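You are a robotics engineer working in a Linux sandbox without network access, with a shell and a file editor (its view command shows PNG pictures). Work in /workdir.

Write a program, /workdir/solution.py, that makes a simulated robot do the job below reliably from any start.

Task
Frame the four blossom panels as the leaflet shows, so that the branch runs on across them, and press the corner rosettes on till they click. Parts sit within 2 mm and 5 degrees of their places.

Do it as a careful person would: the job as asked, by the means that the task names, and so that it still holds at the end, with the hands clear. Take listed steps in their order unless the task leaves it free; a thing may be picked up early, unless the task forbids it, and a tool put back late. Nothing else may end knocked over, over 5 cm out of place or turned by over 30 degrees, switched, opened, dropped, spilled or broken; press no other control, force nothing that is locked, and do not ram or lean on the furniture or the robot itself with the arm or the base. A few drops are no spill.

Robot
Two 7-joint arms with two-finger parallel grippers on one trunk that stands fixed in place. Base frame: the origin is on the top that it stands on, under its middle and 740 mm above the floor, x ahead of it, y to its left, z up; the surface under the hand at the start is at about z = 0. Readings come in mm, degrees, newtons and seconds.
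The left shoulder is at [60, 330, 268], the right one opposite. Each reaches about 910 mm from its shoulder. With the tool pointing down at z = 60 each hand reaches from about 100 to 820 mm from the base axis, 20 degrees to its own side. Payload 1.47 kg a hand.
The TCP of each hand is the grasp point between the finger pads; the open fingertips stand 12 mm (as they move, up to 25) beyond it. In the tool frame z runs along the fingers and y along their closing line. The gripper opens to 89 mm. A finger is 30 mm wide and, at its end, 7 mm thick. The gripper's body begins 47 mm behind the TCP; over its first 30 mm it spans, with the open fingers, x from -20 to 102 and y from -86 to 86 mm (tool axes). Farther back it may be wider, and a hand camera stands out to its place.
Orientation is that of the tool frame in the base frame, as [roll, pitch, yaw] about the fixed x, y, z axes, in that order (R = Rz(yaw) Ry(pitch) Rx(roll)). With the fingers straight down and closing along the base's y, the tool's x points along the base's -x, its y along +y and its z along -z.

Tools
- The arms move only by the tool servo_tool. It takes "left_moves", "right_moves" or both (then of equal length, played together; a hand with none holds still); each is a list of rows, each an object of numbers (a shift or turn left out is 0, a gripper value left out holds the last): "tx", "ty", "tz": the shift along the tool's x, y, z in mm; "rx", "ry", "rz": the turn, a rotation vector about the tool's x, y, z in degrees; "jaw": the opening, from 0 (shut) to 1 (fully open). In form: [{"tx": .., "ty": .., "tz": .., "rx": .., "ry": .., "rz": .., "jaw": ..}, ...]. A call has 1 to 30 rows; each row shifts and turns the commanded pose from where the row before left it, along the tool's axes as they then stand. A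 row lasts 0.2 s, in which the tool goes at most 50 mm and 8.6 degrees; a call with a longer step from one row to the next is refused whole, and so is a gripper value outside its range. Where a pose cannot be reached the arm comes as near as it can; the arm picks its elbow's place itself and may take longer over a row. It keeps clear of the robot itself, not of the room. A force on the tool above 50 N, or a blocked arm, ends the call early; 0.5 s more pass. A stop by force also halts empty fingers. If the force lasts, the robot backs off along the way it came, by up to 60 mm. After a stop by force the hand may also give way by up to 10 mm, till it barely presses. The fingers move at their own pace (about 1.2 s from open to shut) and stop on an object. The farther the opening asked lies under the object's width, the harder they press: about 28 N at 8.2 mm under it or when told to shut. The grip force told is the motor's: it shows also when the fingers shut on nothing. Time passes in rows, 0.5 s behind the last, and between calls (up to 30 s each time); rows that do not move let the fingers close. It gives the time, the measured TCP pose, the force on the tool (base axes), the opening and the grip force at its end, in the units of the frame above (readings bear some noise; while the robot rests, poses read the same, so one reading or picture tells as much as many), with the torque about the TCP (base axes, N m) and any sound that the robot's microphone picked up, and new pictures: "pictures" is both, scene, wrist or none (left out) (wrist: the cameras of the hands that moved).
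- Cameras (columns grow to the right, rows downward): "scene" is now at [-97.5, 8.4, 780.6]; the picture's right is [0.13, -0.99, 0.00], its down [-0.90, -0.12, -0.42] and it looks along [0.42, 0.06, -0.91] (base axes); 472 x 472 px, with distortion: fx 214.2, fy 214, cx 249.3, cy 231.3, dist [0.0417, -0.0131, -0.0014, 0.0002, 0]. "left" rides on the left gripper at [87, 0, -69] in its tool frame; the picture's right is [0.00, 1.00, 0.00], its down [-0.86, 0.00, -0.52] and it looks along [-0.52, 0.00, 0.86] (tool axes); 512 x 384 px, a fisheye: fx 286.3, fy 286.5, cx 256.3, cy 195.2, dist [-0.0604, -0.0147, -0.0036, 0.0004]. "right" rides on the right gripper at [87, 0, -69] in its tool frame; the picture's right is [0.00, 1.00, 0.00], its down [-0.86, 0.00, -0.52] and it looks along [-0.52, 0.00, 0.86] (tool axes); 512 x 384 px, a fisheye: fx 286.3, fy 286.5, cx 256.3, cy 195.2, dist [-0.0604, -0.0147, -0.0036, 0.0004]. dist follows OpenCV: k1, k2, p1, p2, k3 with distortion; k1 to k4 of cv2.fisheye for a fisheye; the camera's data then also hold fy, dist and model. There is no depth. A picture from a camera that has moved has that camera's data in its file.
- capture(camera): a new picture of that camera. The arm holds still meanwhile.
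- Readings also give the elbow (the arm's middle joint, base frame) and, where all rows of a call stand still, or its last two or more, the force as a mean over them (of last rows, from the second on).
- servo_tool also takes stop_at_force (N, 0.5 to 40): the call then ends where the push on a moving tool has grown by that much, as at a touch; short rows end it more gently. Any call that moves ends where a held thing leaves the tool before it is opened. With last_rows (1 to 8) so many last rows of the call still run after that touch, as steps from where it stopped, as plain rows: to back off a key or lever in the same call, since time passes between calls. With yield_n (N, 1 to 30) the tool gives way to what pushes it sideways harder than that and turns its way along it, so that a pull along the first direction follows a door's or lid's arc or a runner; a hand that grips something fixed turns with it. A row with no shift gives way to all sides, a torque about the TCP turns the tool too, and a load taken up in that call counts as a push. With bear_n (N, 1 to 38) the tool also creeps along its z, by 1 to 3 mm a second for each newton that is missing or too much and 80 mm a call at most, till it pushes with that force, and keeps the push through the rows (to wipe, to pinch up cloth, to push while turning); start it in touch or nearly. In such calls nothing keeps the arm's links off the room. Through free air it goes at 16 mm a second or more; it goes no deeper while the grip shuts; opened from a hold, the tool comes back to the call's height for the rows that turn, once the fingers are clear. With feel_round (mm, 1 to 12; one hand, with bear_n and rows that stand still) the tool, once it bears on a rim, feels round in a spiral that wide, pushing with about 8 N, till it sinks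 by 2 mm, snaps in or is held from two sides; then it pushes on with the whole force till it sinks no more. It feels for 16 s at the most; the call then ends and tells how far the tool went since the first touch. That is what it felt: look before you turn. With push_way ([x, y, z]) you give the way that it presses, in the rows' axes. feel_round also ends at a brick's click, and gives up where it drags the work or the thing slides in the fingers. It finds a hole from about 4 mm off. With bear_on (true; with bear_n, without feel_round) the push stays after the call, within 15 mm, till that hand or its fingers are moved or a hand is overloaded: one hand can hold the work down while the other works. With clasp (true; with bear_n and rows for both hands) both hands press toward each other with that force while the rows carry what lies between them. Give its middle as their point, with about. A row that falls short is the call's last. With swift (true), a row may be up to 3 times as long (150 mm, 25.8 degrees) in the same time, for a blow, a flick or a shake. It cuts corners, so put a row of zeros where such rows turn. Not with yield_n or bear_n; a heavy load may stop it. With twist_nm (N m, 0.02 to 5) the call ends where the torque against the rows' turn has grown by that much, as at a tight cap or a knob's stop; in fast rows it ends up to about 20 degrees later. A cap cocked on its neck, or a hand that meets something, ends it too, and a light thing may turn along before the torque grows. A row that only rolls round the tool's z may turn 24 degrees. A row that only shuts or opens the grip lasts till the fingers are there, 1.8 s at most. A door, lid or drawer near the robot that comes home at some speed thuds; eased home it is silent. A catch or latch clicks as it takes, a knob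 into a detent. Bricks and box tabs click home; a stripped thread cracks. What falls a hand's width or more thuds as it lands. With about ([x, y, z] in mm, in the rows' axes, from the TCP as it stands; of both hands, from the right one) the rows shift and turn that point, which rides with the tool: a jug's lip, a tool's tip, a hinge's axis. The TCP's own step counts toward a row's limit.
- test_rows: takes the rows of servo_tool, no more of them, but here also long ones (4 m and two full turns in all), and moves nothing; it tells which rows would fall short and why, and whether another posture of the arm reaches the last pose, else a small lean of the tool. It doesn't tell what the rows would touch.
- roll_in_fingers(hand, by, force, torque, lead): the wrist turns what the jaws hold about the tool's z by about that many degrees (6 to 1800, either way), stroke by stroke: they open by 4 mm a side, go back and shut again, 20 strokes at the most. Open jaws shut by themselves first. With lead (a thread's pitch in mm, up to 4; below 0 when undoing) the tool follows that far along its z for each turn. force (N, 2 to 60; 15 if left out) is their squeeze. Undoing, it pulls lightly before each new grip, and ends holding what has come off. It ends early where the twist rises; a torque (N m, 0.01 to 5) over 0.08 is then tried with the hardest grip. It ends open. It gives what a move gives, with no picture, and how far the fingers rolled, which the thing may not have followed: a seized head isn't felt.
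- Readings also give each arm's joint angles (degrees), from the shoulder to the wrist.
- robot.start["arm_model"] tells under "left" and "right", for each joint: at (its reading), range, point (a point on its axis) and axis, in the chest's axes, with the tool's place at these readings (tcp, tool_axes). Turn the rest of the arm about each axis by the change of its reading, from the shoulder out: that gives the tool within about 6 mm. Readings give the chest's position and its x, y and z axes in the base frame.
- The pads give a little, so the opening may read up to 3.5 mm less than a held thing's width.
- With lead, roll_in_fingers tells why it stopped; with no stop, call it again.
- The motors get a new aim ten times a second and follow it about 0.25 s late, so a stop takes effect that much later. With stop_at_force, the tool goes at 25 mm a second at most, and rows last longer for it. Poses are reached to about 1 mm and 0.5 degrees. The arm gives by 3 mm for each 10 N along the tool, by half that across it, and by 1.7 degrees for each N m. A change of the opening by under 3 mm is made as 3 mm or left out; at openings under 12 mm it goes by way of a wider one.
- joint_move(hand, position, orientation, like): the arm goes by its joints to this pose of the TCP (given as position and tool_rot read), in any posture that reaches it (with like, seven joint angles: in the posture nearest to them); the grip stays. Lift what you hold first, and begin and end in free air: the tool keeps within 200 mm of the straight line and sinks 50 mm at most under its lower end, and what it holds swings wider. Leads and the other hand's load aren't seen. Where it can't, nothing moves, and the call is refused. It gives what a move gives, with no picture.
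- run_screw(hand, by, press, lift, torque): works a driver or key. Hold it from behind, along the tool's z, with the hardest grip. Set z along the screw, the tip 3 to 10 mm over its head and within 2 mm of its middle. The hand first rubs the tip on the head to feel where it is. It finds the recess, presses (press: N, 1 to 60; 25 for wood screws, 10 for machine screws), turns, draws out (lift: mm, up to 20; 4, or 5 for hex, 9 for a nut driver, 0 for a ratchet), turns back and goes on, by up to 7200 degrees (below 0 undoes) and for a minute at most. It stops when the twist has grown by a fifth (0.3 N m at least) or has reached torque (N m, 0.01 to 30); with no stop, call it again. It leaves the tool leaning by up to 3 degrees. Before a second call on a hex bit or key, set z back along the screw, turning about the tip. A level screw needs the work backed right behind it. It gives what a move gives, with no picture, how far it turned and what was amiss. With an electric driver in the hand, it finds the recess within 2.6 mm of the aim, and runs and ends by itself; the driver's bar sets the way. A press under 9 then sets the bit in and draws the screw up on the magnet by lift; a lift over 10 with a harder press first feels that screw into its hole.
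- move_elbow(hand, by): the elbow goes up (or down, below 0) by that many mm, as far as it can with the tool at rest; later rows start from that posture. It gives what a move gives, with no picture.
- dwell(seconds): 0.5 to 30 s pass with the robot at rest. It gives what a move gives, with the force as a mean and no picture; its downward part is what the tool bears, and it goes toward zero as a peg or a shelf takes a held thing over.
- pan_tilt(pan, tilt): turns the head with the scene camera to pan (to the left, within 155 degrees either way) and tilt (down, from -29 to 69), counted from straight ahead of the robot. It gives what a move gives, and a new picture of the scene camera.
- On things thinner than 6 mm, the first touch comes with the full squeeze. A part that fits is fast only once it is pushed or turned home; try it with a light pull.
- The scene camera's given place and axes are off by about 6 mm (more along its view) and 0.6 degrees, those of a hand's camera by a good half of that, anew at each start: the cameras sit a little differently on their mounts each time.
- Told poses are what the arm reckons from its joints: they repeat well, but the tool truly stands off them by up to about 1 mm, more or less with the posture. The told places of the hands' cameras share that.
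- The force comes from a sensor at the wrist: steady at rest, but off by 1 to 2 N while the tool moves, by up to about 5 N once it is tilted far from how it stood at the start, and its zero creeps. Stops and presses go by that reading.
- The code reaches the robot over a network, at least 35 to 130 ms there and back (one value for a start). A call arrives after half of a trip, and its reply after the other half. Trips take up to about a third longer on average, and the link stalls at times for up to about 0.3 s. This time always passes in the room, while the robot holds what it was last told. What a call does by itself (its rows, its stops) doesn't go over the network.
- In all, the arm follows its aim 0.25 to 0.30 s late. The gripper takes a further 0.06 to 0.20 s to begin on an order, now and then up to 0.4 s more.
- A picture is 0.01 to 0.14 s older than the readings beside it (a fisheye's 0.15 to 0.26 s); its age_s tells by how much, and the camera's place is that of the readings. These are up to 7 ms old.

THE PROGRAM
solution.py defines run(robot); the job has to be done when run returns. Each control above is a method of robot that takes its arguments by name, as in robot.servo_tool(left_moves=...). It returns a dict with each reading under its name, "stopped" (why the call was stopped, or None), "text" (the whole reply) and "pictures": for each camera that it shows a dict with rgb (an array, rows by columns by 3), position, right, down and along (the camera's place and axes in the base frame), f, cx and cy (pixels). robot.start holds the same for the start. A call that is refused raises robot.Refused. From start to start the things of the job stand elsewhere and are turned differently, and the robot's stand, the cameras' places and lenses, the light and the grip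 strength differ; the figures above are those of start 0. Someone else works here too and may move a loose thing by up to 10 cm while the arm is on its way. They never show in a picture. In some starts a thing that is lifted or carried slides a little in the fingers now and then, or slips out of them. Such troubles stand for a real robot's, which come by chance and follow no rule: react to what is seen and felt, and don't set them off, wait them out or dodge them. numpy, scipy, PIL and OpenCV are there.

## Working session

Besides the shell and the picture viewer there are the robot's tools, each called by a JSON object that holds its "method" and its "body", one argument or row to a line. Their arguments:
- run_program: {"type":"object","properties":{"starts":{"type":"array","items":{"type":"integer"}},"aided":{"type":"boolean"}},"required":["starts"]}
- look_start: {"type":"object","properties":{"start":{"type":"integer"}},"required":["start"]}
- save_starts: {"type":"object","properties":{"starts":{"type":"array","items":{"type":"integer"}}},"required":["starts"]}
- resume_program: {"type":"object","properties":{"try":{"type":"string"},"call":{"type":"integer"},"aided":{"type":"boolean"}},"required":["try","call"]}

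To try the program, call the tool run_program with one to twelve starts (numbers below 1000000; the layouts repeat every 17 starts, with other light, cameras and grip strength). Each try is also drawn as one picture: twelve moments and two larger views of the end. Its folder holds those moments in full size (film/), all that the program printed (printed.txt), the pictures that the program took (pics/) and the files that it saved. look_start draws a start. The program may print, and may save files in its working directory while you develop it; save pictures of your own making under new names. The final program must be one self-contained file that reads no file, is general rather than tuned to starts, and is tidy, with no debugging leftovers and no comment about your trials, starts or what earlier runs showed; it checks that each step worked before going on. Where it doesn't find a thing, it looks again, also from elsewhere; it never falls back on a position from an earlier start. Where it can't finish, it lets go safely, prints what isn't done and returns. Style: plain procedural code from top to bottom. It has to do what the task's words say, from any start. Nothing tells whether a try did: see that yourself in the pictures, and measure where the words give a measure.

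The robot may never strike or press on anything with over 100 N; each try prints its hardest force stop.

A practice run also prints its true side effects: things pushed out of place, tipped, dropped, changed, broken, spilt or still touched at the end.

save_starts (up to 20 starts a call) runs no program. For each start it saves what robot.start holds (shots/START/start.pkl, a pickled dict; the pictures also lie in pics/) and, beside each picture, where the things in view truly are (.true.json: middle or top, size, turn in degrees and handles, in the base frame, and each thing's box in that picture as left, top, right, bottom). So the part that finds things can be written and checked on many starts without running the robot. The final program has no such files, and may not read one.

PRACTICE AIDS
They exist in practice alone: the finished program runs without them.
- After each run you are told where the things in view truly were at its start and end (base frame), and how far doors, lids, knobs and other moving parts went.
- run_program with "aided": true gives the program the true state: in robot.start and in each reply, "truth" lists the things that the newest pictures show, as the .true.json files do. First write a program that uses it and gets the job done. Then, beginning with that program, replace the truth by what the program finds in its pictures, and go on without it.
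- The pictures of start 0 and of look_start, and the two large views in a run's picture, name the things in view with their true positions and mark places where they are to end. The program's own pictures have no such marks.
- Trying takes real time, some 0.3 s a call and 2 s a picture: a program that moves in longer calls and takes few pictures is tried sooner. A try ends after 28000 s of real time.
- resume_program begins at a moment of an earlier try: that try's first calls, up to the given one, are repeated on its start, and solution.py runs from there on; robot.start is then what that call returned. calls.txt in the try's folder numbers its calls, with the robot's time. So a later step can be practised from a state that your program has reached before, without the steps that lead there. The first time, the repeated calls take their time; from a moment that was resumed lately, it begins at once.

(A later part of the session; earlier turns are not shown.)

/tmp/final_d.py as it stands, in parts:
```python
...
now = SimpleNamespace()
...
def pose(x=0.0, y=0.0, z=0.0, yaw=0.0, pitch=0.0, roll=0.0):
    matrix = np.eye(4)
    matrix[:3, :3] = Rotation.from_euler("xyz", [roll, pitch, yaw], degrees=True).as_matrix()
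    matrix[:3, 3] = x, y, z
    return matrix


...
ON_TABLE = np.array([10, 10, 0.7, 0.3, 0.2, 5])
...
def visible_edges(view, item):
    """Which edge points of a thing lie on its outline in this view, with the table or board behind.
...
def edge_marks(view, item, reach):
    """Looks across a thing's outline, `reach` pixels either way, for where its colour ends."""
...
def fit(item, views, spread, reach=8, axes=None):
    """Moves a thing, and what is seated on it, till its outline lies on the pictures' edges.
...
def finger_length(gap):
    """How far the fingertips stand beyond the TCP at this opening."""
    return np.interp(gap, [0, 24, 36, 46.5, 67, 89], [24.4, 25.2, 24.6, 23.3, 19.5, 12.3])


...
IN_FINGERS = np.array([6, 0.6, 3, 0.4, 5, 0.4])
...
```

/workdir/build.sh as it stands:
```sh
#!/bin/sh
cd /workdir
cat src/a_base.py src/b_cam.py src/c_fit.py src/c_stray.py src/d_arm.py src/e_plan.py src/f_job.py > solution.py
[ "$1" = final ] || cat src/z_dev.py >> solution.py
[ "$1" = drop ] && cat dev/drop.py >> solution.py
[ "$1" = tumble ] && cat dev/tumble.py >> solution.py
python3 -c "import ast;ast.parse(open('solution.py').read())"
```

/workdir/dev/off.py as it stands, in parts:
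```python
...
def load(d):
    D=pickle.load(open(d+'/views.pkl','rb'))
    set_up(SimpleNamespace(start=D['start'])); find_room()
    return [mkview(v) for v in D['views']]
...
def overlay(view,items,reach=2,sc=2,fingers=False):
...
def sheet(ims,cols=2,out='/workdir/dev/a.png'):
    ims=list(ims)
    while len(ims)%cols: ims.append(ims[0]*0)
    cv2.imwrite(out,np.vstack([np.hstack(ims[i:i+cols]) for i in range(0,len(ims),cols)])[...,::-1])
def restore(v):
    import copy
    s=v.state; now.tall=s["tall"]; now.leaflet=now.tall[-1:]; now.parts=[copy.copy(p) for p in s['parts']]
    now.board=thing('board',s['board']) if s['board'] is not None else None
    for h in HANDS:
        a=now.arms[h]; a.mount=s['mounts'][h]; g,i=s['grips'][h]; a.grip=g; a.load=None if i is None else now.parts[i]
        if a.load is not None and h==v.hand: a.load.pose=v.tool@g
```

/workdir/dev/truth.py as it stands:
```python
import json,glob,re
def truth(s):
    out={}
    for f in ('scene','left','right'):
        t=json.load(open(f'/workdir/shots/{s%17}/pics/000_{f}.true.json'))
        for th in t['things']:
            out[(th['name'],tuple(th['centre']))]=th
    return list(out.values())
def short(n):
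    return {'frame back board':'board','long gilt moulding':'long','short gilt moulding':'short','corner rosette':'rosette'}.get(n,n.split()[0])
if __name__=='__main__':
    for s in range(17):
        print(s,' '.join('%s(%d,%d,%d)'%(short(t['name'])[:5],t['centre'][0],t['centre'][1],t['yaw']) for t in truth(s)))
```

View /tmp/sheet.png

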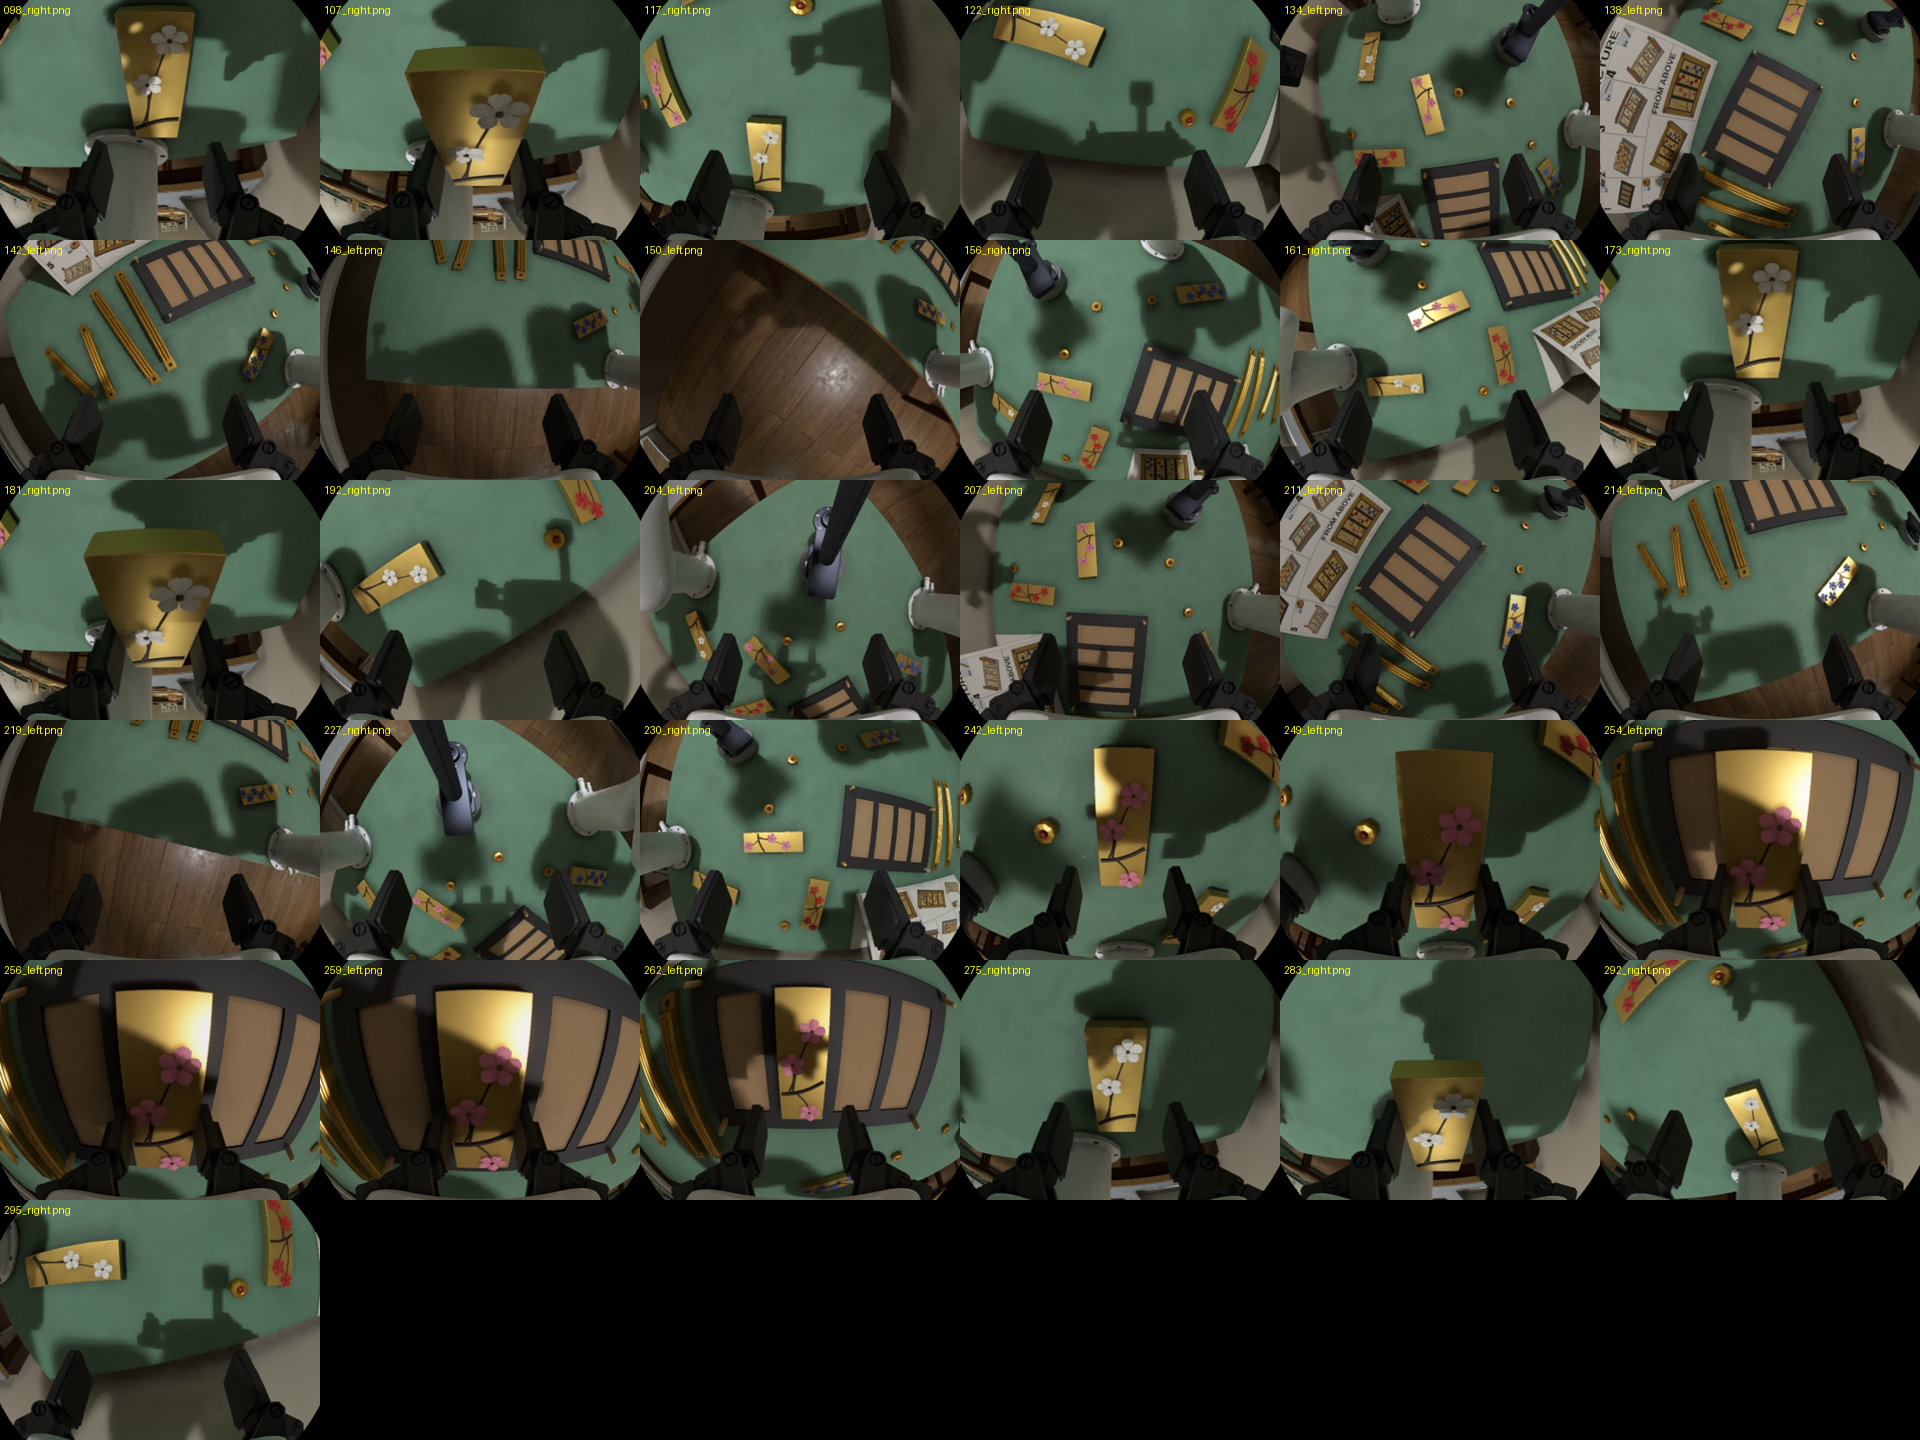

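```bash
cd /workdir && cat src/b_cam.py | sed -n 1,140p; cat dev/off.py; cat runs/081_start282/pics/107_right.json
```

```text
# ---------------------------------------------------------------- cameras

CAMERA_MOUNT = pose(87, 0, -69, yaw=90, roll=-31.17)
# From this much green on, a pixel is too bright to show its colour.
GLARE = 240


def project(lens, camera, points):
    """The pixels at which a camera sees these points, and whether they are well inside its picture."""
    local = (points - camera[:3, 3]) @ camera[:3, :3]
    sideways = norm(local[..., :2], axis=-1) + 1e-9
    angle = np.arctan2(sideways, local[..., 2])
    if lens["model"] == "fisheye":
        radius = angle * np.polyval([*lens["dist"][3::-1], 1], angle ** 2)
    else:
        slope = np.tan(np.minimum(angle, 1.0))
        radius = slope * np.polyval([lens["dist"][4], lens["dist"][1], lens["dist"][0], 1], slope ** 2)
    pixels = local[..., :2] * (radius / sideways)[..., None] * [lens["f"], lens["fy"]] + [lens["cx"], lens["cy"]]
    size = np.array(lens["rgb"].shape[1::-1])
    return pixels, (angle < 0.98) & (pixels > 4).all(-1) & (pixels < size - 5).all(-1)


def sample(image, pixels):
    """An image's channels at these pixels."""
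    at = [pixels[..., 1], pixels[..., 0]]
    channels = np.moveaxis(image, 2, 0)
    return np.stack([map_coordinates(channel, at, float, order=1, mode="nearest") for channel in channels], -1)


def tint_of(rgb):
    """Red and blue against green, as logarithms: a shadow leaves them much as they are."""
    logs = np.log(rgb + 6)
    return logs[..., [0, 2]] - logs[..., [1]]


def smoothed(lens):
    return cv2.GaussianBlur(lens["rgb"].astype(np.float32), (0, 0), 0.7)


def told_pose(lens):
    """A camera's pose as it comes with the picture."""
    camera = np.eye(4)
    camera[:3] = np.transpose([lens[key] for key in ("right", "down", "along", "position")])
    return camera


def table_tint(lens):
    """The table's tint in this camera: whatever the colour cast, it is the least red large thing before the robot."""
    x, y = np.meshgrid(np.arange(0, 600, 4.0), np.arange(-330, 330, 4.0))
    pixels, seen = project(lens, told_pose(lens), np.dstack([x, y, 0 * x]))
    rgb = sample(smoothed(lens), pixels[seen])
    tints = tint_of(rgb[rgb[:, 1] > np.median(rgb[:, 1]) / 3])
    tint = np.median(tints[tints[:, 0] <= np.quantile(tints[:, 0], 0.2)], axis=0)
    for _ in range(3):
        misses = abs(tints - tint).max(1)
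        tint = np.median(tints[misses < misses.min() + 0.14], axis=0)
    return tint


def colours(tint, table):
    """Which pixels are gold and which are the table's green."""
    red, blue = np.moveaxis(tint - table, -1, 0)
    return (red > 0.2) & (blue < -0.22), (abs(red) < 0.14) & (abs(blue) < 0.2)


def look(hand):
    """A picture from a hand's camera, taken at rest, with the pose of the tool."""
    servo(hand, [{}], pictures="wrist")
    lens = now.read["pictures"][hand]
    tint = tint_of(smoothed(lens))
    return SimpleNamespace(hand=hand, lens=lens, tool=tool_pose(hand), gap=finger_gap(hand), tint=tint)


def camera_of(view):
    return view.tool @ now.arms[view.hand].mount


def find_table(lens):
    """The table's top in a picture of the scene camera: its pose (y toward the wall) and size."""
    x, y = np.meshgrid(np.arange(-700, 1300, 5.0), np.arange(-1300, 1300, 5.0))
    pixels, seen = project(lens, told_pose(lens), np.dstack([x, y, 0 * x]))
    green = colours(tint_of(smoothed(lens)), table_tint(lens))[1]
    top = cv2.remap(green.astype(np.uint8), pixels.astype(np.float32), None, cv2.INTER_NEAREST) & seen
    count, labels, stats, _ = cv2.connectedComponentsWithStats(cv2.morphologyEx(top, cv2.MORPH_OPEN, np.ones((5, 5))))
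    top = np.isin(labels, [i for i in range(1, count) if stats[i, cv2.CC_STAT_AREA] > 400])
    centre, size, yaw = cv2.minAreaRect(np.c_[x[top], y[top]].astype(np.float32))
    yaw = (yaw + 90 * (size[0] < size[1])) % 180 - 180
    return pose(*centre, yaw=yaw), (max(size), min(size))


def inside_edge(points):
    """How far points are inside the table's edge."""
    return (np.array(now.table_size) / 2 - abs(carried(inv(now.table), points)[..., :2])).min(-1)
import sys,pickle,time,glob; sys.path.insert(0,'/workdir'); sys.path.insert(0,'/workdir/dev')
import solution as S
from solution import *
from truth import truth, short
np.set_printoptions(suppress=True,linewidth=200,precision=2)
class View(SimpleNamespace):
    def __getattr__(s,n):
        if n!='tint': raise AttributeError(n)
        s.tint=tint_of(smoothed(s.lens)); return s.tint
def mkview(v):
    v=View(**v)
    return v
def load(d):
    D=pickle.load(open(d+'/views.pkl','rb'))
    set_up(SimpleNamespace(start=D['start'])); find_room()
    return [mkview(v) for v in D['views']]
def true_pose(t):
    n=short(t['name']); yaw=t['yaw']; c=np.array(t['centre'],float)
    if n in BLOSSOMS:
        yaw+=90; d={'blue':2.5,'red':-.5}.get(n,0); c[:2]+=d*np.array([np.cos(np.radians(yaw)),np.sin(np.radians(yaw))])
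    return n,c,yaw+22.5*(n=='rosette')
def errs(s,things):
    out=[]
    for p in things:
        c=[true_pose(t) for t in truth(s)]; c=[t for t in c if t[0]==p.name]
        n,c,yaw=min(c,key=lambda t:norm(t[1][:2]-p.pose[:2,3]))
        per={'rosette':45,'panel':360}.get(p.kind,180)
        out.append('%s %.1f/%.0f q%.2f'%(n[:4],norm(c[:2]-p.pose[:2,3]),(yaw_of(p.pose)-yaw+per/2)%per-per/2,getattr(p,'quality',0))+(' m%.2f,%.2f'%tuple(sorted(p.matches.values())[:-3:-1]) if hasattr(p,'matches') else ''))
    return ' | '.join(out)
def overlay(view,items,reach=2,sc=2,fingers=False):
    im=cv2.resize(np.clip(view.lens['rgb']*1.3,0,255).astype(np.uint8),None,fx=sc,fy=sc,interpolation=cv2.INTER_CUBIC)
    if fingers:
        x,y=np.meshgrid(np.arange(-1.5,1.5,.01),np.arange(-1,1,.01)); C=camera_of(view); r=np.dstack([x,y,0*x+1]).reshape(-1,3)@C[:3,:3].T
        hit=ray_lengths(finger_solids(view),C[:3,3],r).min(1)<1e9
        for u in project(view.lens,C,C[:3,3]+r[hit])[0]: cv2.circle(im,tuple(((u+.5)*sc-.5).round().astype(int)),0,(0,160,255),-1)
    for it in items:
        m=edge_marks(view,it,reach); u0=m.pixels-m.shift[:,None]*m.normal
        for u,f,s in zip(u0,m.found,m.shift):
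            cv2.circle(im,tuple((((u+.5)*sc-.5)*8).round().astype(int)),10,(0,255,255) if f and abs(s)<1.3 else (255,0,255),-1,cv2.LINE_AA,3)
    return im[::-1,::-1]
def sheet(ims,cols=2,out='/workdir/dev/a.png'):
    ims=list(ims)
    while len(ims)%cols: ims.append(ims[0]*0)
    cv2.imwrite(out,np.vstack([np.hstack(ims[i:i+cols]) for i in range(0,len(ims),cols)])[...,::-1])
def restore(v):
    import copy
    s=v.state; now.tall=s["tall"]; now.leaflet=now.tall[-1:]; now.parts=[copy.copy(p) for p in s['parts']]
    now.board=thing('board',s['board']) if s['board'] is not None else None
    for h in HANDS:
        a=now.arms[h]; a.mount=s['mounts'][h]; g,i=s['grips'][h]; a.grip=g; a.load=None if i is None else now.parts[i]
        if a.load is not None and h==v.hand: a.load.pose=v.tool@g
{"position": [330.5, -248.3, 117.1], "right": [0.476, -0.8794, 0.0007], "down": [-0.5017, -0.2709, 0.8215], "along": [-0.7223, -0.3914, -0.5703], "f": 286.3, "cx": 256.3, "cy": 195.2, "fy": 286.5, "dist": [-0.0604, -0.0147, -0.0036, 0.0004], "model": "fisheye", "age_s": 0.208}
```

```bash
cd /workdir && ./build.sh
```

```text
(no output)
```

{"method": "run_program", "body": {
  "starts": [282,274,286,276]
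}}

```text
start 282: the program ran to its end; ended at 938 s after 699 calls; force stops 0; side effects: none; picture: runs/082_start282/film.png
truly, at the start (base frame, mm): frame back board middle [449.0, 140.0, 20.0], turned -140.0 degrees; white blossom panel middle [203.0, -307.0, 9.0], turned -62.0 degrees; pink blossom panel middle [256.0, -100.0, 9.0], turned -42.0 degrees; red blossom panel middle [438.0, -137.0, 9.0], turned -144.0 degrees; blue blossom panel middle [240.0, 326.0, 9.0], turned 162.0 degrees; long gilt moulding middle [556.0, 303.0, 10.0], turned -49.0 degrees; short gilt moulding middle [726.0, 483.0, 10.0], turned 153.0 degrees; long gilt moulding middle [598.0, 355.0, 10.0], turned -42.0 degrees; short gilt moulding middle [647.0, 436.0, 10.0], turned -54.0 degrees; corner rosette middle [195.0, 193.0, 8.0], turned 139.0 degrees; corner rosette middle [193.0, -53.0, 8.0], turned -13.0 degrees; corner rosette middle [139.0, 72.0, 8.0], turned 21.0 degrees; corner rosette middle [432.0, -234.0, 8.0], turned 90.0 degrees; leaflet middle [705.0, 54.0, 133.0], turned -131.0 degrees
truly, at the end (base frame, mm): frame back board middle [449.0, 139.0, 20.0], turned -140.0 degrees; white blossom panel middle [520.0, 200.0, 18.0], turned -140.0 degrees; pink blossom panel middle [473.0, 159.0, 18.0], turned -140.0 degrees; red blossom panel middle [427.0, 119.0, 18.0], turned -140.0 degrees; blue blossom panel middle [376.0, 81.0, 18.0], turned -140.0 degrees; long gilt moulding middle [392.0, 206.0, 22.0], turned 40.0 degrees; short gilt moulding middle [551.0, 226.0, 22.0], turned 131.0 degrees; long gilt moulding middle [507.0, 72.0, 22.0], turned 40.0 degrees; short gilt moulding middle [347.0, 52.0, 22.0], turned -49.0 degrees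; corner rosette middle [494.0, 293.0, 40.0], turned 174.0 degrees; corner rosette middle [290.0, 119.0, 40.0], turned -5.0 degrees; corner rosette middle [608.0, 159.0, 40.0], turned 130.0 degrees; corner rosette middle [404.0, -15.0, 40.0], turned 131.0 degrees
Trouble: the panel does not sit in the fingers as it should
  938 v111 END cpu 70 {'panel': 4, 'long': 2, 'short': 2, 'rosette': 4}

start 274: the program ran to its end; ended at 785 s after 582 calls; force stops 0; side effects: none; picture: runs/082_start274/film.png
truly, at the start (base frame, mm): frame back board middle [341.0, 110.0, 20.0], turned 26.0 degrees; white blossom panel middle [394.0, -420.0, 9.0], turned -143.0 degrees; pink blossom panel middle [253.0, -101.0, 9.0], turned -87.0 degrees; red blossom panel middle [559.0, -193.0, 9.0], turned 75.0 degrees; blue blossom panel middle [349.0, -191.0, 9.0], turned -100.0 degrees; long gilt moulding middle [338.0, 309.0, 10.0], turned 2.0 degrees; short gilt moulding middle [380.0, 416.0, 10.0], turned 0.0 degrees; long gilt moulding middle [409.0, 369.0, 10.0], turned -1.0 degrees; short gilt moulding middle [409.0, 509.0, 10.0], turned -179.0 degrees; corner rosette middle [224.0, -221.0, 8.0], turned 158.0 degrees; corner rosette middle [360.0, -281.0, 8.0], turned -87.0 degrees; corner rosette middle [139.0, -256.0, 8.0], turned 124.0 degrees; corner rosette middle [526.0, -298.0, 8.0], turned 87.0 degrees; leaflet middle [659.0, 88.0, 133.0], turned -92.0 degrees
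truly, at the end (base frame, mm): frame back board middle [340.0, 107.0, 20.0], turned 26.0 degrees; white blossom panel middle [424.0, 147.0, 18.0], turned -154.0 degrees; pink blossom panel middle [369.0, 121.0, 18.0], turned -154.0 degrees; red blossom panel middle [312.0, 94.0, 18.0], turned -154.0 degrees; blue blossom panel middle [255.0, 69.0, 18.0], turned -154.0 degrees; long gilt moulding middle [379.0, 28.0, 22.0], turned 26.0 degrees; short gilt moulding middle [461.0, 166.0, 22.0], turned -64.0 degrees; long gilt moulding middle [302.0, 187.0, 22.0], turned 26.0 degrees; short gilt moulding middle [219.0, 49.0, 22.0], turned 116.0 degrees; corner rosette middle [258.0, -30.0, 40.0], turned -154.0 degrees; corner rosette middle [181.0, 128.0, 40.0], turned -18.0 degrees; corner rosette middle [422.0, 245.0, 40.0], turned 115.0 degrees; corner rosette middle [499.0, 87.0, 40.0], turned 114.0 degrees
  785 v99 END cpu 56 {'panel': 4, 'long': 2, 'short': 2, 'rosette': 4}

start 286: the program ran to its end; ended at 999 s after 708 calls; force stops 0; side effects: none; picture: runs/082_start286/film.png
truly, at the start (base frame, mm): frame back board middle [357.0, 242.0, 20.0], turned 116.0 degrees; white blossom panel middle [211.0, -124.0, 9.0], turned -158.0 degrees; pink blossom panel middle [245.0, 39.0, 9.0], turned -139.0 degrees; red blossom panel middle [377.0, -127.0, 9.0], turned 31.0 degrees; blue blossom panel middle [76.0, 140.0, 9.0], turned -23.0 degrees; long gilt moulding middle [578.0, 284.0, 10.0], turned -50.0 degrees; short gilt moulding middle [761.0, 499.0, 10.0], turned -73.0 degrees; long gilt moulding middle [558.0, 400.0, 10.0], turned 142.0 degrees; short gilt moulding middle [700.0, 376.0, 10.0], turned -57.0 degrees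; corner rosette middle [302.0, -291.0, 8.0], turned 56.0 degrees; corner rosette middle [45.0, -125.0, 8.0], turned 105.0 degrees; corner rosette middle [76.0, -53.0, 8.0], turned -77.0 degrees; corner rosette middle [137.0, -2.0, 8.0], turned 173.0 degrees; leaflet middle [650.0, -13.0, 133.0], turned -135.0 degrees
truly, at the end (base frame, mm): frame back board middle [357.0, 242.0, 20.0], turned 116.0 degrees; white blossom panel middle [317.0, 325.0, 18.0], turned -64.0 degrees; pink blossom panel middle [344.0, 270.0, 18.0], turned -64.0 degrees; red blossom panel middle [371.0, 214.0, 18.0], turned -64.0 degrees; blue blossom panel middle [395.0, 157.0, 18.0], turned -64.0 degrees; long gilt moulding middle [437.0, 280.0, 22.0], turned -64.0 degrees; short gilt moulding middle [416.0, 121.0, 22.0], turned -154.0 degrees; long gilt moulding middle [277.0, 203.0, 22.0], turned 116.0 degrees; short gilt moulding middle [298.0, 363.0, 22.0], turned -154.0 degrees; corner rosette middle [336.0, 83.0, 40.0], turned 72.0 degrees; corner rosette middle [378.0, 401.0, 40.0], turned -153.0 degrees; corner rosette middle [219.0, 324.0, 40.0], turned -154.0 degrees; corner rosette middle [494.0, 160.0, 40.0], turned -108.0 degrees
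Trouble: stopped in row 5 (left hand): the held thing left the tool; the commanded pose is now the measured one
Trouble: stopped in row 5 (left hand): the held thing left the tool; the commanded pose is now the measured one
  999 v118 END cpu 104 {'panel': 4, 'long': 2, 'short': 2, 'rosette': 4}

start 276: the program ran to its end; ended at 862 s after 613 calls; force stops 0; side effects: none; picture: runs/082_start276/film.png
truly, at the start (base frame, mm): frame back board middle [284.0, -49.0, 20.0], turned -1.0 degrees; white blossom panel middle [650.0, -335.0, 9.0], turned -147.0 degrees; pink blossom panel middle [169.0, -242.0, 9.0], turned -176.0 degrees; red blossom panel middle [286.0, -576.0, 9.0], turned -104.0 degrees; blue blossom panel middle [92.0, -539.0, 9.0], turned 147.0 degrees; long gilt moulding middle [401.0, 115.0, 10.0], turned 1.0 degrees; short gilt moulding middle [404.0, 258.0, 10.0], turned 4.0 degrees; long gilt moulding middle [379.0, 164.0, 10.0], turned -2.0 degrees; short gilt moulding middle [348.0, 380.0, 10.0], turned -3.0 degrees; corner rosette middle [348.0, -206.0, 8.0], turned -88.0 degrees; corner rosette middle [337.0, -466.0, 8.0], turned -90.0 degrees; corner rosette middle [135.0, -412.0, 8.0], turned 130.0 degrees; corner rosette middle [351.0, -291.0, 8.0], turned 53.0 degrees; leaflet middle [667.0, -20.0, 133.0], turned -92.0 degrees
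truly, at the end (base frame, mm): frame back board middle [285.0, -50.0, 20.0], turned -1.0 degrees; white blossom panel middle [378.0, -50.0, 18.0], turned 179.0 degrees; pink blossom panel middle [315.0, -50.0, 18.0], turned 179.0 degrees; red blossom panel middle [254.0, -49.0, 18.0], turned 179.0 degrees; blue blossom panel middle [191.0, -46.0, 18.0], turned 179.0 degrees; long gilt moulding middle [286.0, 39.0, 22.0], turned -1.0 degrees; short gilt moulding middle [419.0, -51.0, 22.0], turned -91.0 degrees; long gilt moulding middle [284.0, -138.0, 22.0], turned -1.0 degrees; short gilt moulding middle [150.0, -49.0, 22.0], turned -91.0 degrees; corner rosette middle [420.0, 37.0, 40.0], turned -46.0 degrees; corner rosette middle [150.0, -136.0, 40.0], turned -1.0 degrees; corner rosette middle [418.0, -139.0, 40.0], turned -135.0 degrees; corner rosette middle [152.0, 40.0, 40.0], turned 90.0 degrees
  862 v95 END cpu 45 {'panel': 4, 'long': 2, 'short': 2, 'rosette': 4}
```

```bash
cd /workdir && grep -n -B14 -A3 TROUBLE runs/082_start282/log.txt | cut -c1-200; grep -h "poise\|lower 24" runs/082_start27*/log.txt | cut -c1-160 | head -40; echo; grep -h "lower 24" runs/082*/log.txt | cut -c1-120
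```

```text
25-   93 v11   elbow left 2 0 24 133 0 48 0 -> 2 0 24 133 0 48 0 [-0.2, -0.4, 0.3, -0.1, -0.1, 0.1] 
26-   98 v11   elbow left 3 0 23 133 0 48 110 -> 3 0 23 133 0 48 110 [0.0, -0.2, -0.1, 0.1, 0.0, -0.0] 
27-   98 v12 mounts 13 [[-2.12, -0.26, -1.59, -0.33, 0.03, -0.29], [2.08, 3.86, 10.45, -0.46, 0.05, 0.12]]
28-   98 v12 parts [('long', 598.0, 355.0, 0.0, -42), ('long', 557.0, 303.0, -0.0, -49), ('red', 438.0, -138.0, 0.0, -54), ('pink', 256.0, -100.0, -0.0, 48), ('white', 203.0, -309.0, -0.0, 28), ('blue
29-  107 v12   elbow left 3 0 23 133 0 48 110 -> 3 0 23 133 0 48 110 [0.0, -0.2, -0.1, 0.1, 0.0, -0.0] 
30-  110 v12   elbow left 3 0 23 133 0 48 110 -> 3 0 23 133 0 48 110 [0.1, -0.2, -0.1, 0.1, 0.0, -0.0] 
31-  118 v12   elbow left -26 -49 -28 134 -21 92 25 -> -68 -41 -1 135 -1 86 1 [0.5, 0.3, 0.5, -0.0, -0.0, -0.0] 
32-  118 v12 PLAN white [203.0, -309.0] ('relay', 4.7, 'right', 'gap', 61, 'shift', 8.0, 'pick', [152.0, 9.0, 34.0, 18.0, 24.0], 'put', [280.0, 23.0, 34.0, -37.0, 24.0])
33-  125 v13    fit white q1.00 [0.3, 1.2, 0.7, -0.0, 0.1, 0.4]
34-  132 v13   lower 40.0 False [208.5, -303.7, 33.3] F [-0.5, 0.2, 0.1] 
35-  134 v13   grip right
36-  138 v14    fit white q0.48 [-0.9, -0.2, 0.2, 0.0, 0.1, -0.0]
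37-  138 v14    fit white q0.48 [-0.9, -0.2, 0.2, 0.0, 0.1, -0.0]
38-  138 v14    fit white q0.31 [1.4, -0.2, -3.7, 0.0, -5.7, -0.0]
39:  138 v14 TROUBLE the panel does not sit in the fingers as it should
40-  144 v14   lower 55.0 False [235.4, -299.8, 33.3] F [-0.7, 0.6, -0.4] 
41-  149 v14   no travel right [290.0, 9.0, 140.0, -86.0, 0.0, -0.0]
42-  149 v14   no travel right [290.0, 9.0, 200.0, -86.0, 0.0, -0.0]
  356 v51   poise left [439.3, -43.6, 64.4, 43.6, 0.0, -0.0] [0.0, 0.0]
  360 v51   lower 24.0 True [378.2, 27.2, 55.9] F [-0.3, 0.0, 0.4] 
  406 v57   poise left [280.2, -30.8, 64.3, 56.6, 0.0, -0.0] [0.0, 0.0]
  410 v57   lower 24.0 True [300.2, 186.3, 56.0] F [-0.2, 0.1, 0.6] 
  457 v63   poise left [433.1, -22.2, 64.1, -37.8, 0.0, -0.0] [0.0, 0.0]
  461 v63   lower 24.0 True [461.1, 166.8, 56.2] F [-0.6, 0.2, 0.4] 
  506 v69   poise left [322.6, -60.6, 64.4, -3.8, 0.0, -0.0] [0.0, 0.0]
  510 v69   lower 24.0 True [218.7, 48.8, 55.9] F [0.1, 0.3, 0.5] 
  550 v75   poise left [410.5, -61.2, 71.1, 19.4, 0.0, -0.0] [0.0, 0.0]
  648 v85   poise left [372.4, -13.2, 71.4, 16.5, 0.0, -0.0] [0.0, 0.0]
  710 v92   poise right [474.0, 75.2, 71.2, 18.5, 0.0, -0.0] [0.0, 0.0]
  770 v99   poise right [605.1, 43.6, 71.5, 4.9, 0.0, -0.0] [0.0, 0.0]
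  454 v49   poise right [433.8, 58.6, 65.0, -58.6, 0.0, -0.0] [0.0, 0.0]
  458 v49   lower 24.0 True [286.0, 40.0, 55.8] F [-0.8, 0.3, 0.5] 
  501 v55   poise right [295.0, 40.5, 64.9, -40.5, 0.0, -0.0] [0.0, 0.0]
  505 v55   lower 24.0 True [284.7, -138.1, 55.8] F [-1.0, 0.2, 0.8] 
  561 v61   poise left [388.5, -76.6, 64.4, -13.9, 0.0, 0.0] [0.0, 0.0]
  565 v61   lower 24.0 True [150.1, -48.2, 56.1] F [0.2, 0.2, 0.5] 
  610 v67   poise left [523.4, -46.6, 64.6, -43.4, 0.0, -0.0] [0.0, 0.0]
  615 v67   lower 24.0 True [420.1, -50.5, 56.4] F [0.1, -0.1, 0.5] 
  654 v73   poise left [464.2, -39.2, 71.6, 15.9, 0.0, -0.0] [0.0, 0.0]
  743 v81   poise right [405.7, 28.1, 71.7, -6.3, 0.0, -0.0] [0.0, 0.0]
  796 v88   poise right [380.9, 76.0, 71.4, -9.1, -0.0, -0.0] [0.0, 0.0]
  850 v95   poise right [219.3, 65.3, 70.8, 1.6, 10.0, -0.0] [0.0, 0.0]

  360 v51   lower 24.0 True [378.2, 27.2, 55.9] F [-0.3, 0.0, 0.4] 
  410 v57   lower 24.0 True [300.2, 186.3, 56.0] F [-0.2, 0.1, 0.6] 
  461 v63   lower 24.0 True [461.1, 166.8, 56.2] F [-0.6, 0.2, 0.4] 
  510 v69   lower 24.0 True [218.7, 48.8, 55.9] F [0.1, 0.3, 0.5] 
  458 v49   lower 24.0 True [286.0, 40.0, 55.8] F [-0.8, 0.3, 0.5] 
  505 v55   lower 24.0 True [284.7, -138.1, 55.8] F [-1.0, 0.2, 0.8] 
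  565 v61   lower 24.0 True [150.1, -48.2, 56.1] F [0.2, 0.2, 0.5] 
  615 v67   lower 24.0 True [420.1, -50.5, 56.4] F [0.1, -0.1, 0.5] 
  540 v61   lower 24.0 True [391.9, 207.4, 55.9] F [0.0, -0.3, 0.7] 
  608 v71   lower 24.0 True [507.0, 72.6, 56.0] F [0.0, -0.2, 0.7] 
  658 v77   lower 24.0 True [346.6, 52.1, 55.8] F [-0.4, 0.1, 0.9] 
  708 v83   lower 24.0 True [551.7, 227.4, 56.0] F [-0.6, 0.0, 0.8] 
  302 v42   lower 24.0 True [437.7, 281.1, 56.0] F [0.1, 0.0, -0.1] 
  348 v48   lower 24.0 True [278.0, 202.3, 55.9] F [0.1, -0.1, 0.1] 
  671 v82   lower 24.0 True [299.4, 362.6, 56.0] F [-0.2, -0.4, 0.6] 
  721 v88   lower 24.0 True [415.2, 120.1, 55.6] F [-0.3, 0.0, 0.8] 
```

```bash
cd /workdir && grep -h "mounts" runs/0[5-8]*/log.txt | sed 's/.*mounts//' | tail -40; export PYTHONPATH=dev:$PYTHONPATH OMP_NUM_THREADS=1; python3 - <<'EOF'
from off import *
V=load('/workdir/runs/082_start282')
ims=[]
for i in (13,14):
    v=V[i]; restore(v)
    p=now.arms[v.hand].load or [q for q in now.parts if q.name=='white'][0]
    if i==14:
        tips = v.tool @ pose(z=finger_length(v.gap) - 4)
        print(fit(p,[v],IN_FINGERS,4,tips))
    else: print(fit(p,[v],ON_TABLE,10))
    m=edge_marks(v,p,3); print(m.shift.round(1),m.found*1,m.lengthwise*1)
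    ims.append(overlay(v,[p]))
sheet(ims)
EOF
```

```text
 13 [[-0.48, 1.93, -4.16, 0.12, 0.14, 0.04], [2.74, 4.01, -0.89, -0.16, 0.25, 0.38]]
 16 [[-1.45, 3.4, -0.87, -0.29, 0.13, -0.1], [-0.72, 0.68, -8.9, -0.21, 0.4, -0.14]]
 13 [[-1.04, 1.72, -4.3, 0.06, 0.23, 0.1], [2.48, 3.91, -0.62, -0.19, 0.27, 0.34]]
 16 [[-1.62, 3.27, -1.01, -0.34, 0.14, -0.06], [-0.88, 0.84, -9.08, -0.17, 0.4, -0.16]]
 13 [[0.46, 2.6, 1.88, 0.03, 0.06, 0.17], [0.07, -0.36, 0.07, -0.42, -0.61, 0.73]]
 13 [[-1.16, 1.61, -4.09, 0.09, 0.23, 0.13], [2.82, 4.08, -0.6, -0.16, 0.23, 0.4]]
 13 [[-0.85, 1.4, -4.16, 0.03, 0.19, 0.07], [2.33, 4.04, -0.96, -0.17, 0.33, 0.42]]
 13 [[-0.68, 1.42, -4.15, 0.06, 0.15, 0.08], [2.4, 4.16, -0.57, -0.11, 0.29, 0.41]]
 16 [[-0.57, 2.77, -2.8, 0.04, 0.37, 0.04], [0.97, -4.05, -4.82, 0.14, 0.2, 0.07]]
 16 [[4.95, 1.56, -5.4, -0.59, 0.12, -0.07], [1.84, 4.79, -3.15, -0.21, 0.28, 0.33]]
 16 [[-1.17, 2.01, 0.1, -0.26, -0.13, 0.0], [2.97, 3.48, 1.34, 0.34, -0.13, -0.1]]
 16 [[-4.57, -1.44, -2.57, -0.05, 0.41, 0.0], [-1.26, -0.83, 7.04, -0.58, 0.09, 0.25]]
 16 [[-3.59, 1.58, 7.18, 0.08, 0.28, 0.38], [1.97, 2.63, 4.35, 0.24, 0.32, 0.15]]
 16 [[3.15, -3.32, 5.0, -0.06, 0.32, -0.35], [3.77, 3.73, 2.04, 0.12, 0.14, -0.35]]
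 16 [[-3.55, 1.63, 7.09, 0.08, 0.27, 0.39], [1.99, 2.28, 4.2, 0.2, 0.31, 0.14]]
 16 [[-0.01, -4.3, -3.64, -0.17, 0.12, -0.19], [0.35, 1.07, 5.08, -0.01, 0.06, -0.14]]
 16 [[-0.66, 2.07, -8.41, 0.11, 0.16, 0.21], [-0.93, 0.68, 2.08, -0.01, 0.19, 0.14]]
 13 [[-2.12, -0.26, -1.59, -0.33, 0.03, -0.29], [2.08, 3.86, 10.45, -0.46, 0.05, 0.12]]
 13 [[-1.95, -2.27, 0.88, 0.33, 0.33, -0.06], [-0.42, -0.01, 3.31, -0.11, -0.06, 0.06]]
1.0
[ 0.   0.   0.   0.   0.2  0.2  0.2  0.5  0.  -0.2  0.   0.   0.   0.   0.   0.2  0.   0.2  0.   0.2  0.   0.   0.2  0.   0.   0.  -0.2  0.   0.  -0.2  0.2  0.  -0.2 -0.1  0.  -0.2  0.4 -0.1 -0.
 -0.2 -0.2 -0.2  0.  -0.1 -0.1 -0.1 -0.2 -0.2  0.1 -0.1  0.2  0.8  0.8  0.5  0.5  0.5  0.4  0.5  0.8  0.5  0.2  0.2  0. ] [1 1 1 1 1 1 1 1 1 1 1 1 1 1 1 1 1 1 1 1 1 1 1 1 1 1 1 1 1 1 1 1 1 1 1 1 1 1 1 1 1 1 1 1 1 1 1 1 1 1 1 1 1 1 1 1 1 1 1 1 1 1 1] [1 1 1 1 1 1 1 1 1 1 1 1 1 1 1 1 1 1 1 1 0 0 0 0 0 0 0 0 0 0 0 0 0 0 0 0 1 1 1 1 1 1 1 1 1 1 1 1 1 1 1 1 1 1 1 1 0 0 0 0 0 0 0]
0.48148148148148145
[ 0.8  1.  -0.8  1.2 -3.2 -1.   5.2 -0.2  0.2  0.  -0.2 -0.   0.1  0.2  0.2  0.   0.1 -0.1 -0.1 -0.1 -0.1 -0.1 -0.   2.1  2.3  2.4  0.  -0.1 -0.2 -0.   0.1  0.   2.1  2.2  2.3  0.2  0.   0.2 -1.2
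  0.5 -1.2  0.8 -1.2] [0 0 0 0 0 0 0 1 1 1 1 1 1 1 1 1 1 1 1 1 1 1 1 1 1 1 1 1 1 1 1 1 1 1 1 0 0 0 0 0 0 0 0] [1 1 1 1 1 1 1 1 1 1 0 0 0 0 0 0 0 0 0 0 0 0 0 0 0 0 1 1 1 1 1 1 0 0 0 0 0 0 0 0 0 0 0]
```

View /workdir/dev/a.png

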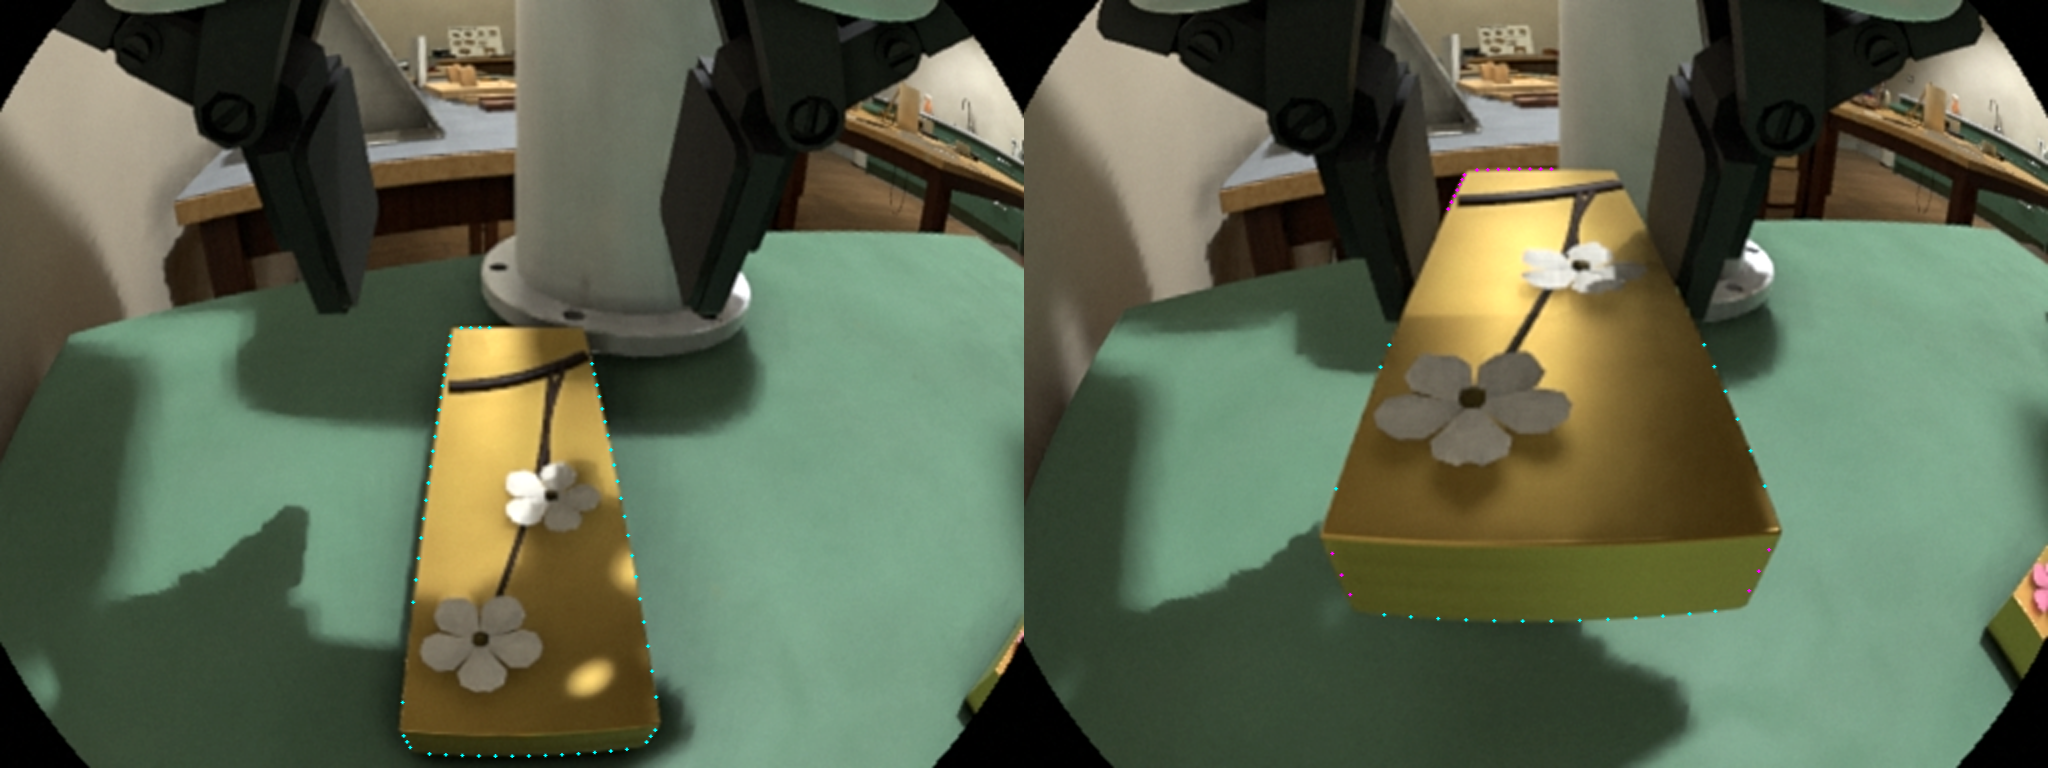

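```bash
cd /workdir && export PYTHONPATH=dev:$PYTHONPATH OMP_NUM_THREADS=1; grep -n GROUND src/*.py; ls runs/*/views.pkl | wc -l; ls runs/*/views.pkl | tail -40 | tr '\n' ' '
cat > dev/heldq.py <<'EOF'
from off import *
out={}
for d in sys.argv[2:]:
    try: V=load(d)
    except Exception as e: print(d,e); continue
    for i,v in enumerate(V):
        if v.state['board'] is None: continue
        restore(v); p=now.arms[v.hand].load
        if p is None or not hasattr(p,'rest') or p.fallen: continue
        if visible_edges(v,p)[0].sum()<16: out[d,i]=(p.kind,-1,p.pose); continue
        tips = v.tool @ pose(z=finger_length(v.gap) - 4)
        q=fit(p,[v],IN_FINGERS * ([0.5, 1, 0.4, 1, 0.3, 1] if p.kind == "rosette" else 1),4,tips); out[d,i]=(p.kind,q,p.pose)
pickle.dump(out,open(sys.argv[1],'wb'))
EOF
R=$(ls runs/*/views.pkl | tail -24 | sed 's,/views.pkl,,'); time python3 dev/heldq.py /tmp/q0.pkl $R
```

```text
src/c_fit.py:7:GROUND = [(oblong(-3000, 3000, -3000, 3000), -100, -8)]
src/c_fit.py:78:    groups = [solids_at(item.pose, PRISMS[item.kind]), solids_at(np.eye(4), GROUND),
src/c_stray.py:22:    plain += [solids_at(now.board.pose, PRISMS["board"]), solids_at(pose(z=8), GROUND), *hiding]
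src/e_plan.py:303:    things, options = np.vstack([low_things(part), solids_at(pose(z=12), GROUND)]), []
141
runs/036_start181/views.pkl runs/036_start183/views.pkl runs/036_start184/views.pkl runs/036_start186/views.pkl runs/036_start187/views.pkl runs/036_start188/views.pkl runs/046_start7793/views.pkl runs/047_start7793/views.pkl runs/049_start184/views.pkl runs/049_start221/views.pkl runs/049_start222/views.pkl runs/049_start223/views.pkl runs/049_start224/views.pkl runs/049_start225/views.pkl runs/049_start226/views.pkl runs/049_start227/views.pkl runs/049_start228/views.pkl runs/049_start229/views.pkl runs/049_start230/views.pkl runs/049_start231/views.pkl runs/050_start14/views.pkl runs/050_start5/views.pkl runs/051_start14/views.pkl runs/051_start5/views.pkl runs/052_start184/views.pkl runs/053_start184/views.pkl runs/054_start14/views.pkl runs/055_start14/views.pkl runs/056_start14/views.pkl runs/057_start103/views.pkl runs/057_start110/views.pkl runs/057_start117/views.pkl runs/057_start124/views.pkl runs/058_start8/views.pkl runs/059_start3/views.pkl runs/059_start8/views.pkl runs/082_start274/views.pkl runs/082_start276/views.pkl runs/082_start282/views.pkl runs/082_start286/views.pkl runs/053_start184 'right'
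real	0m37.864s
user	0m34.941s
sys	0m2.143s
```

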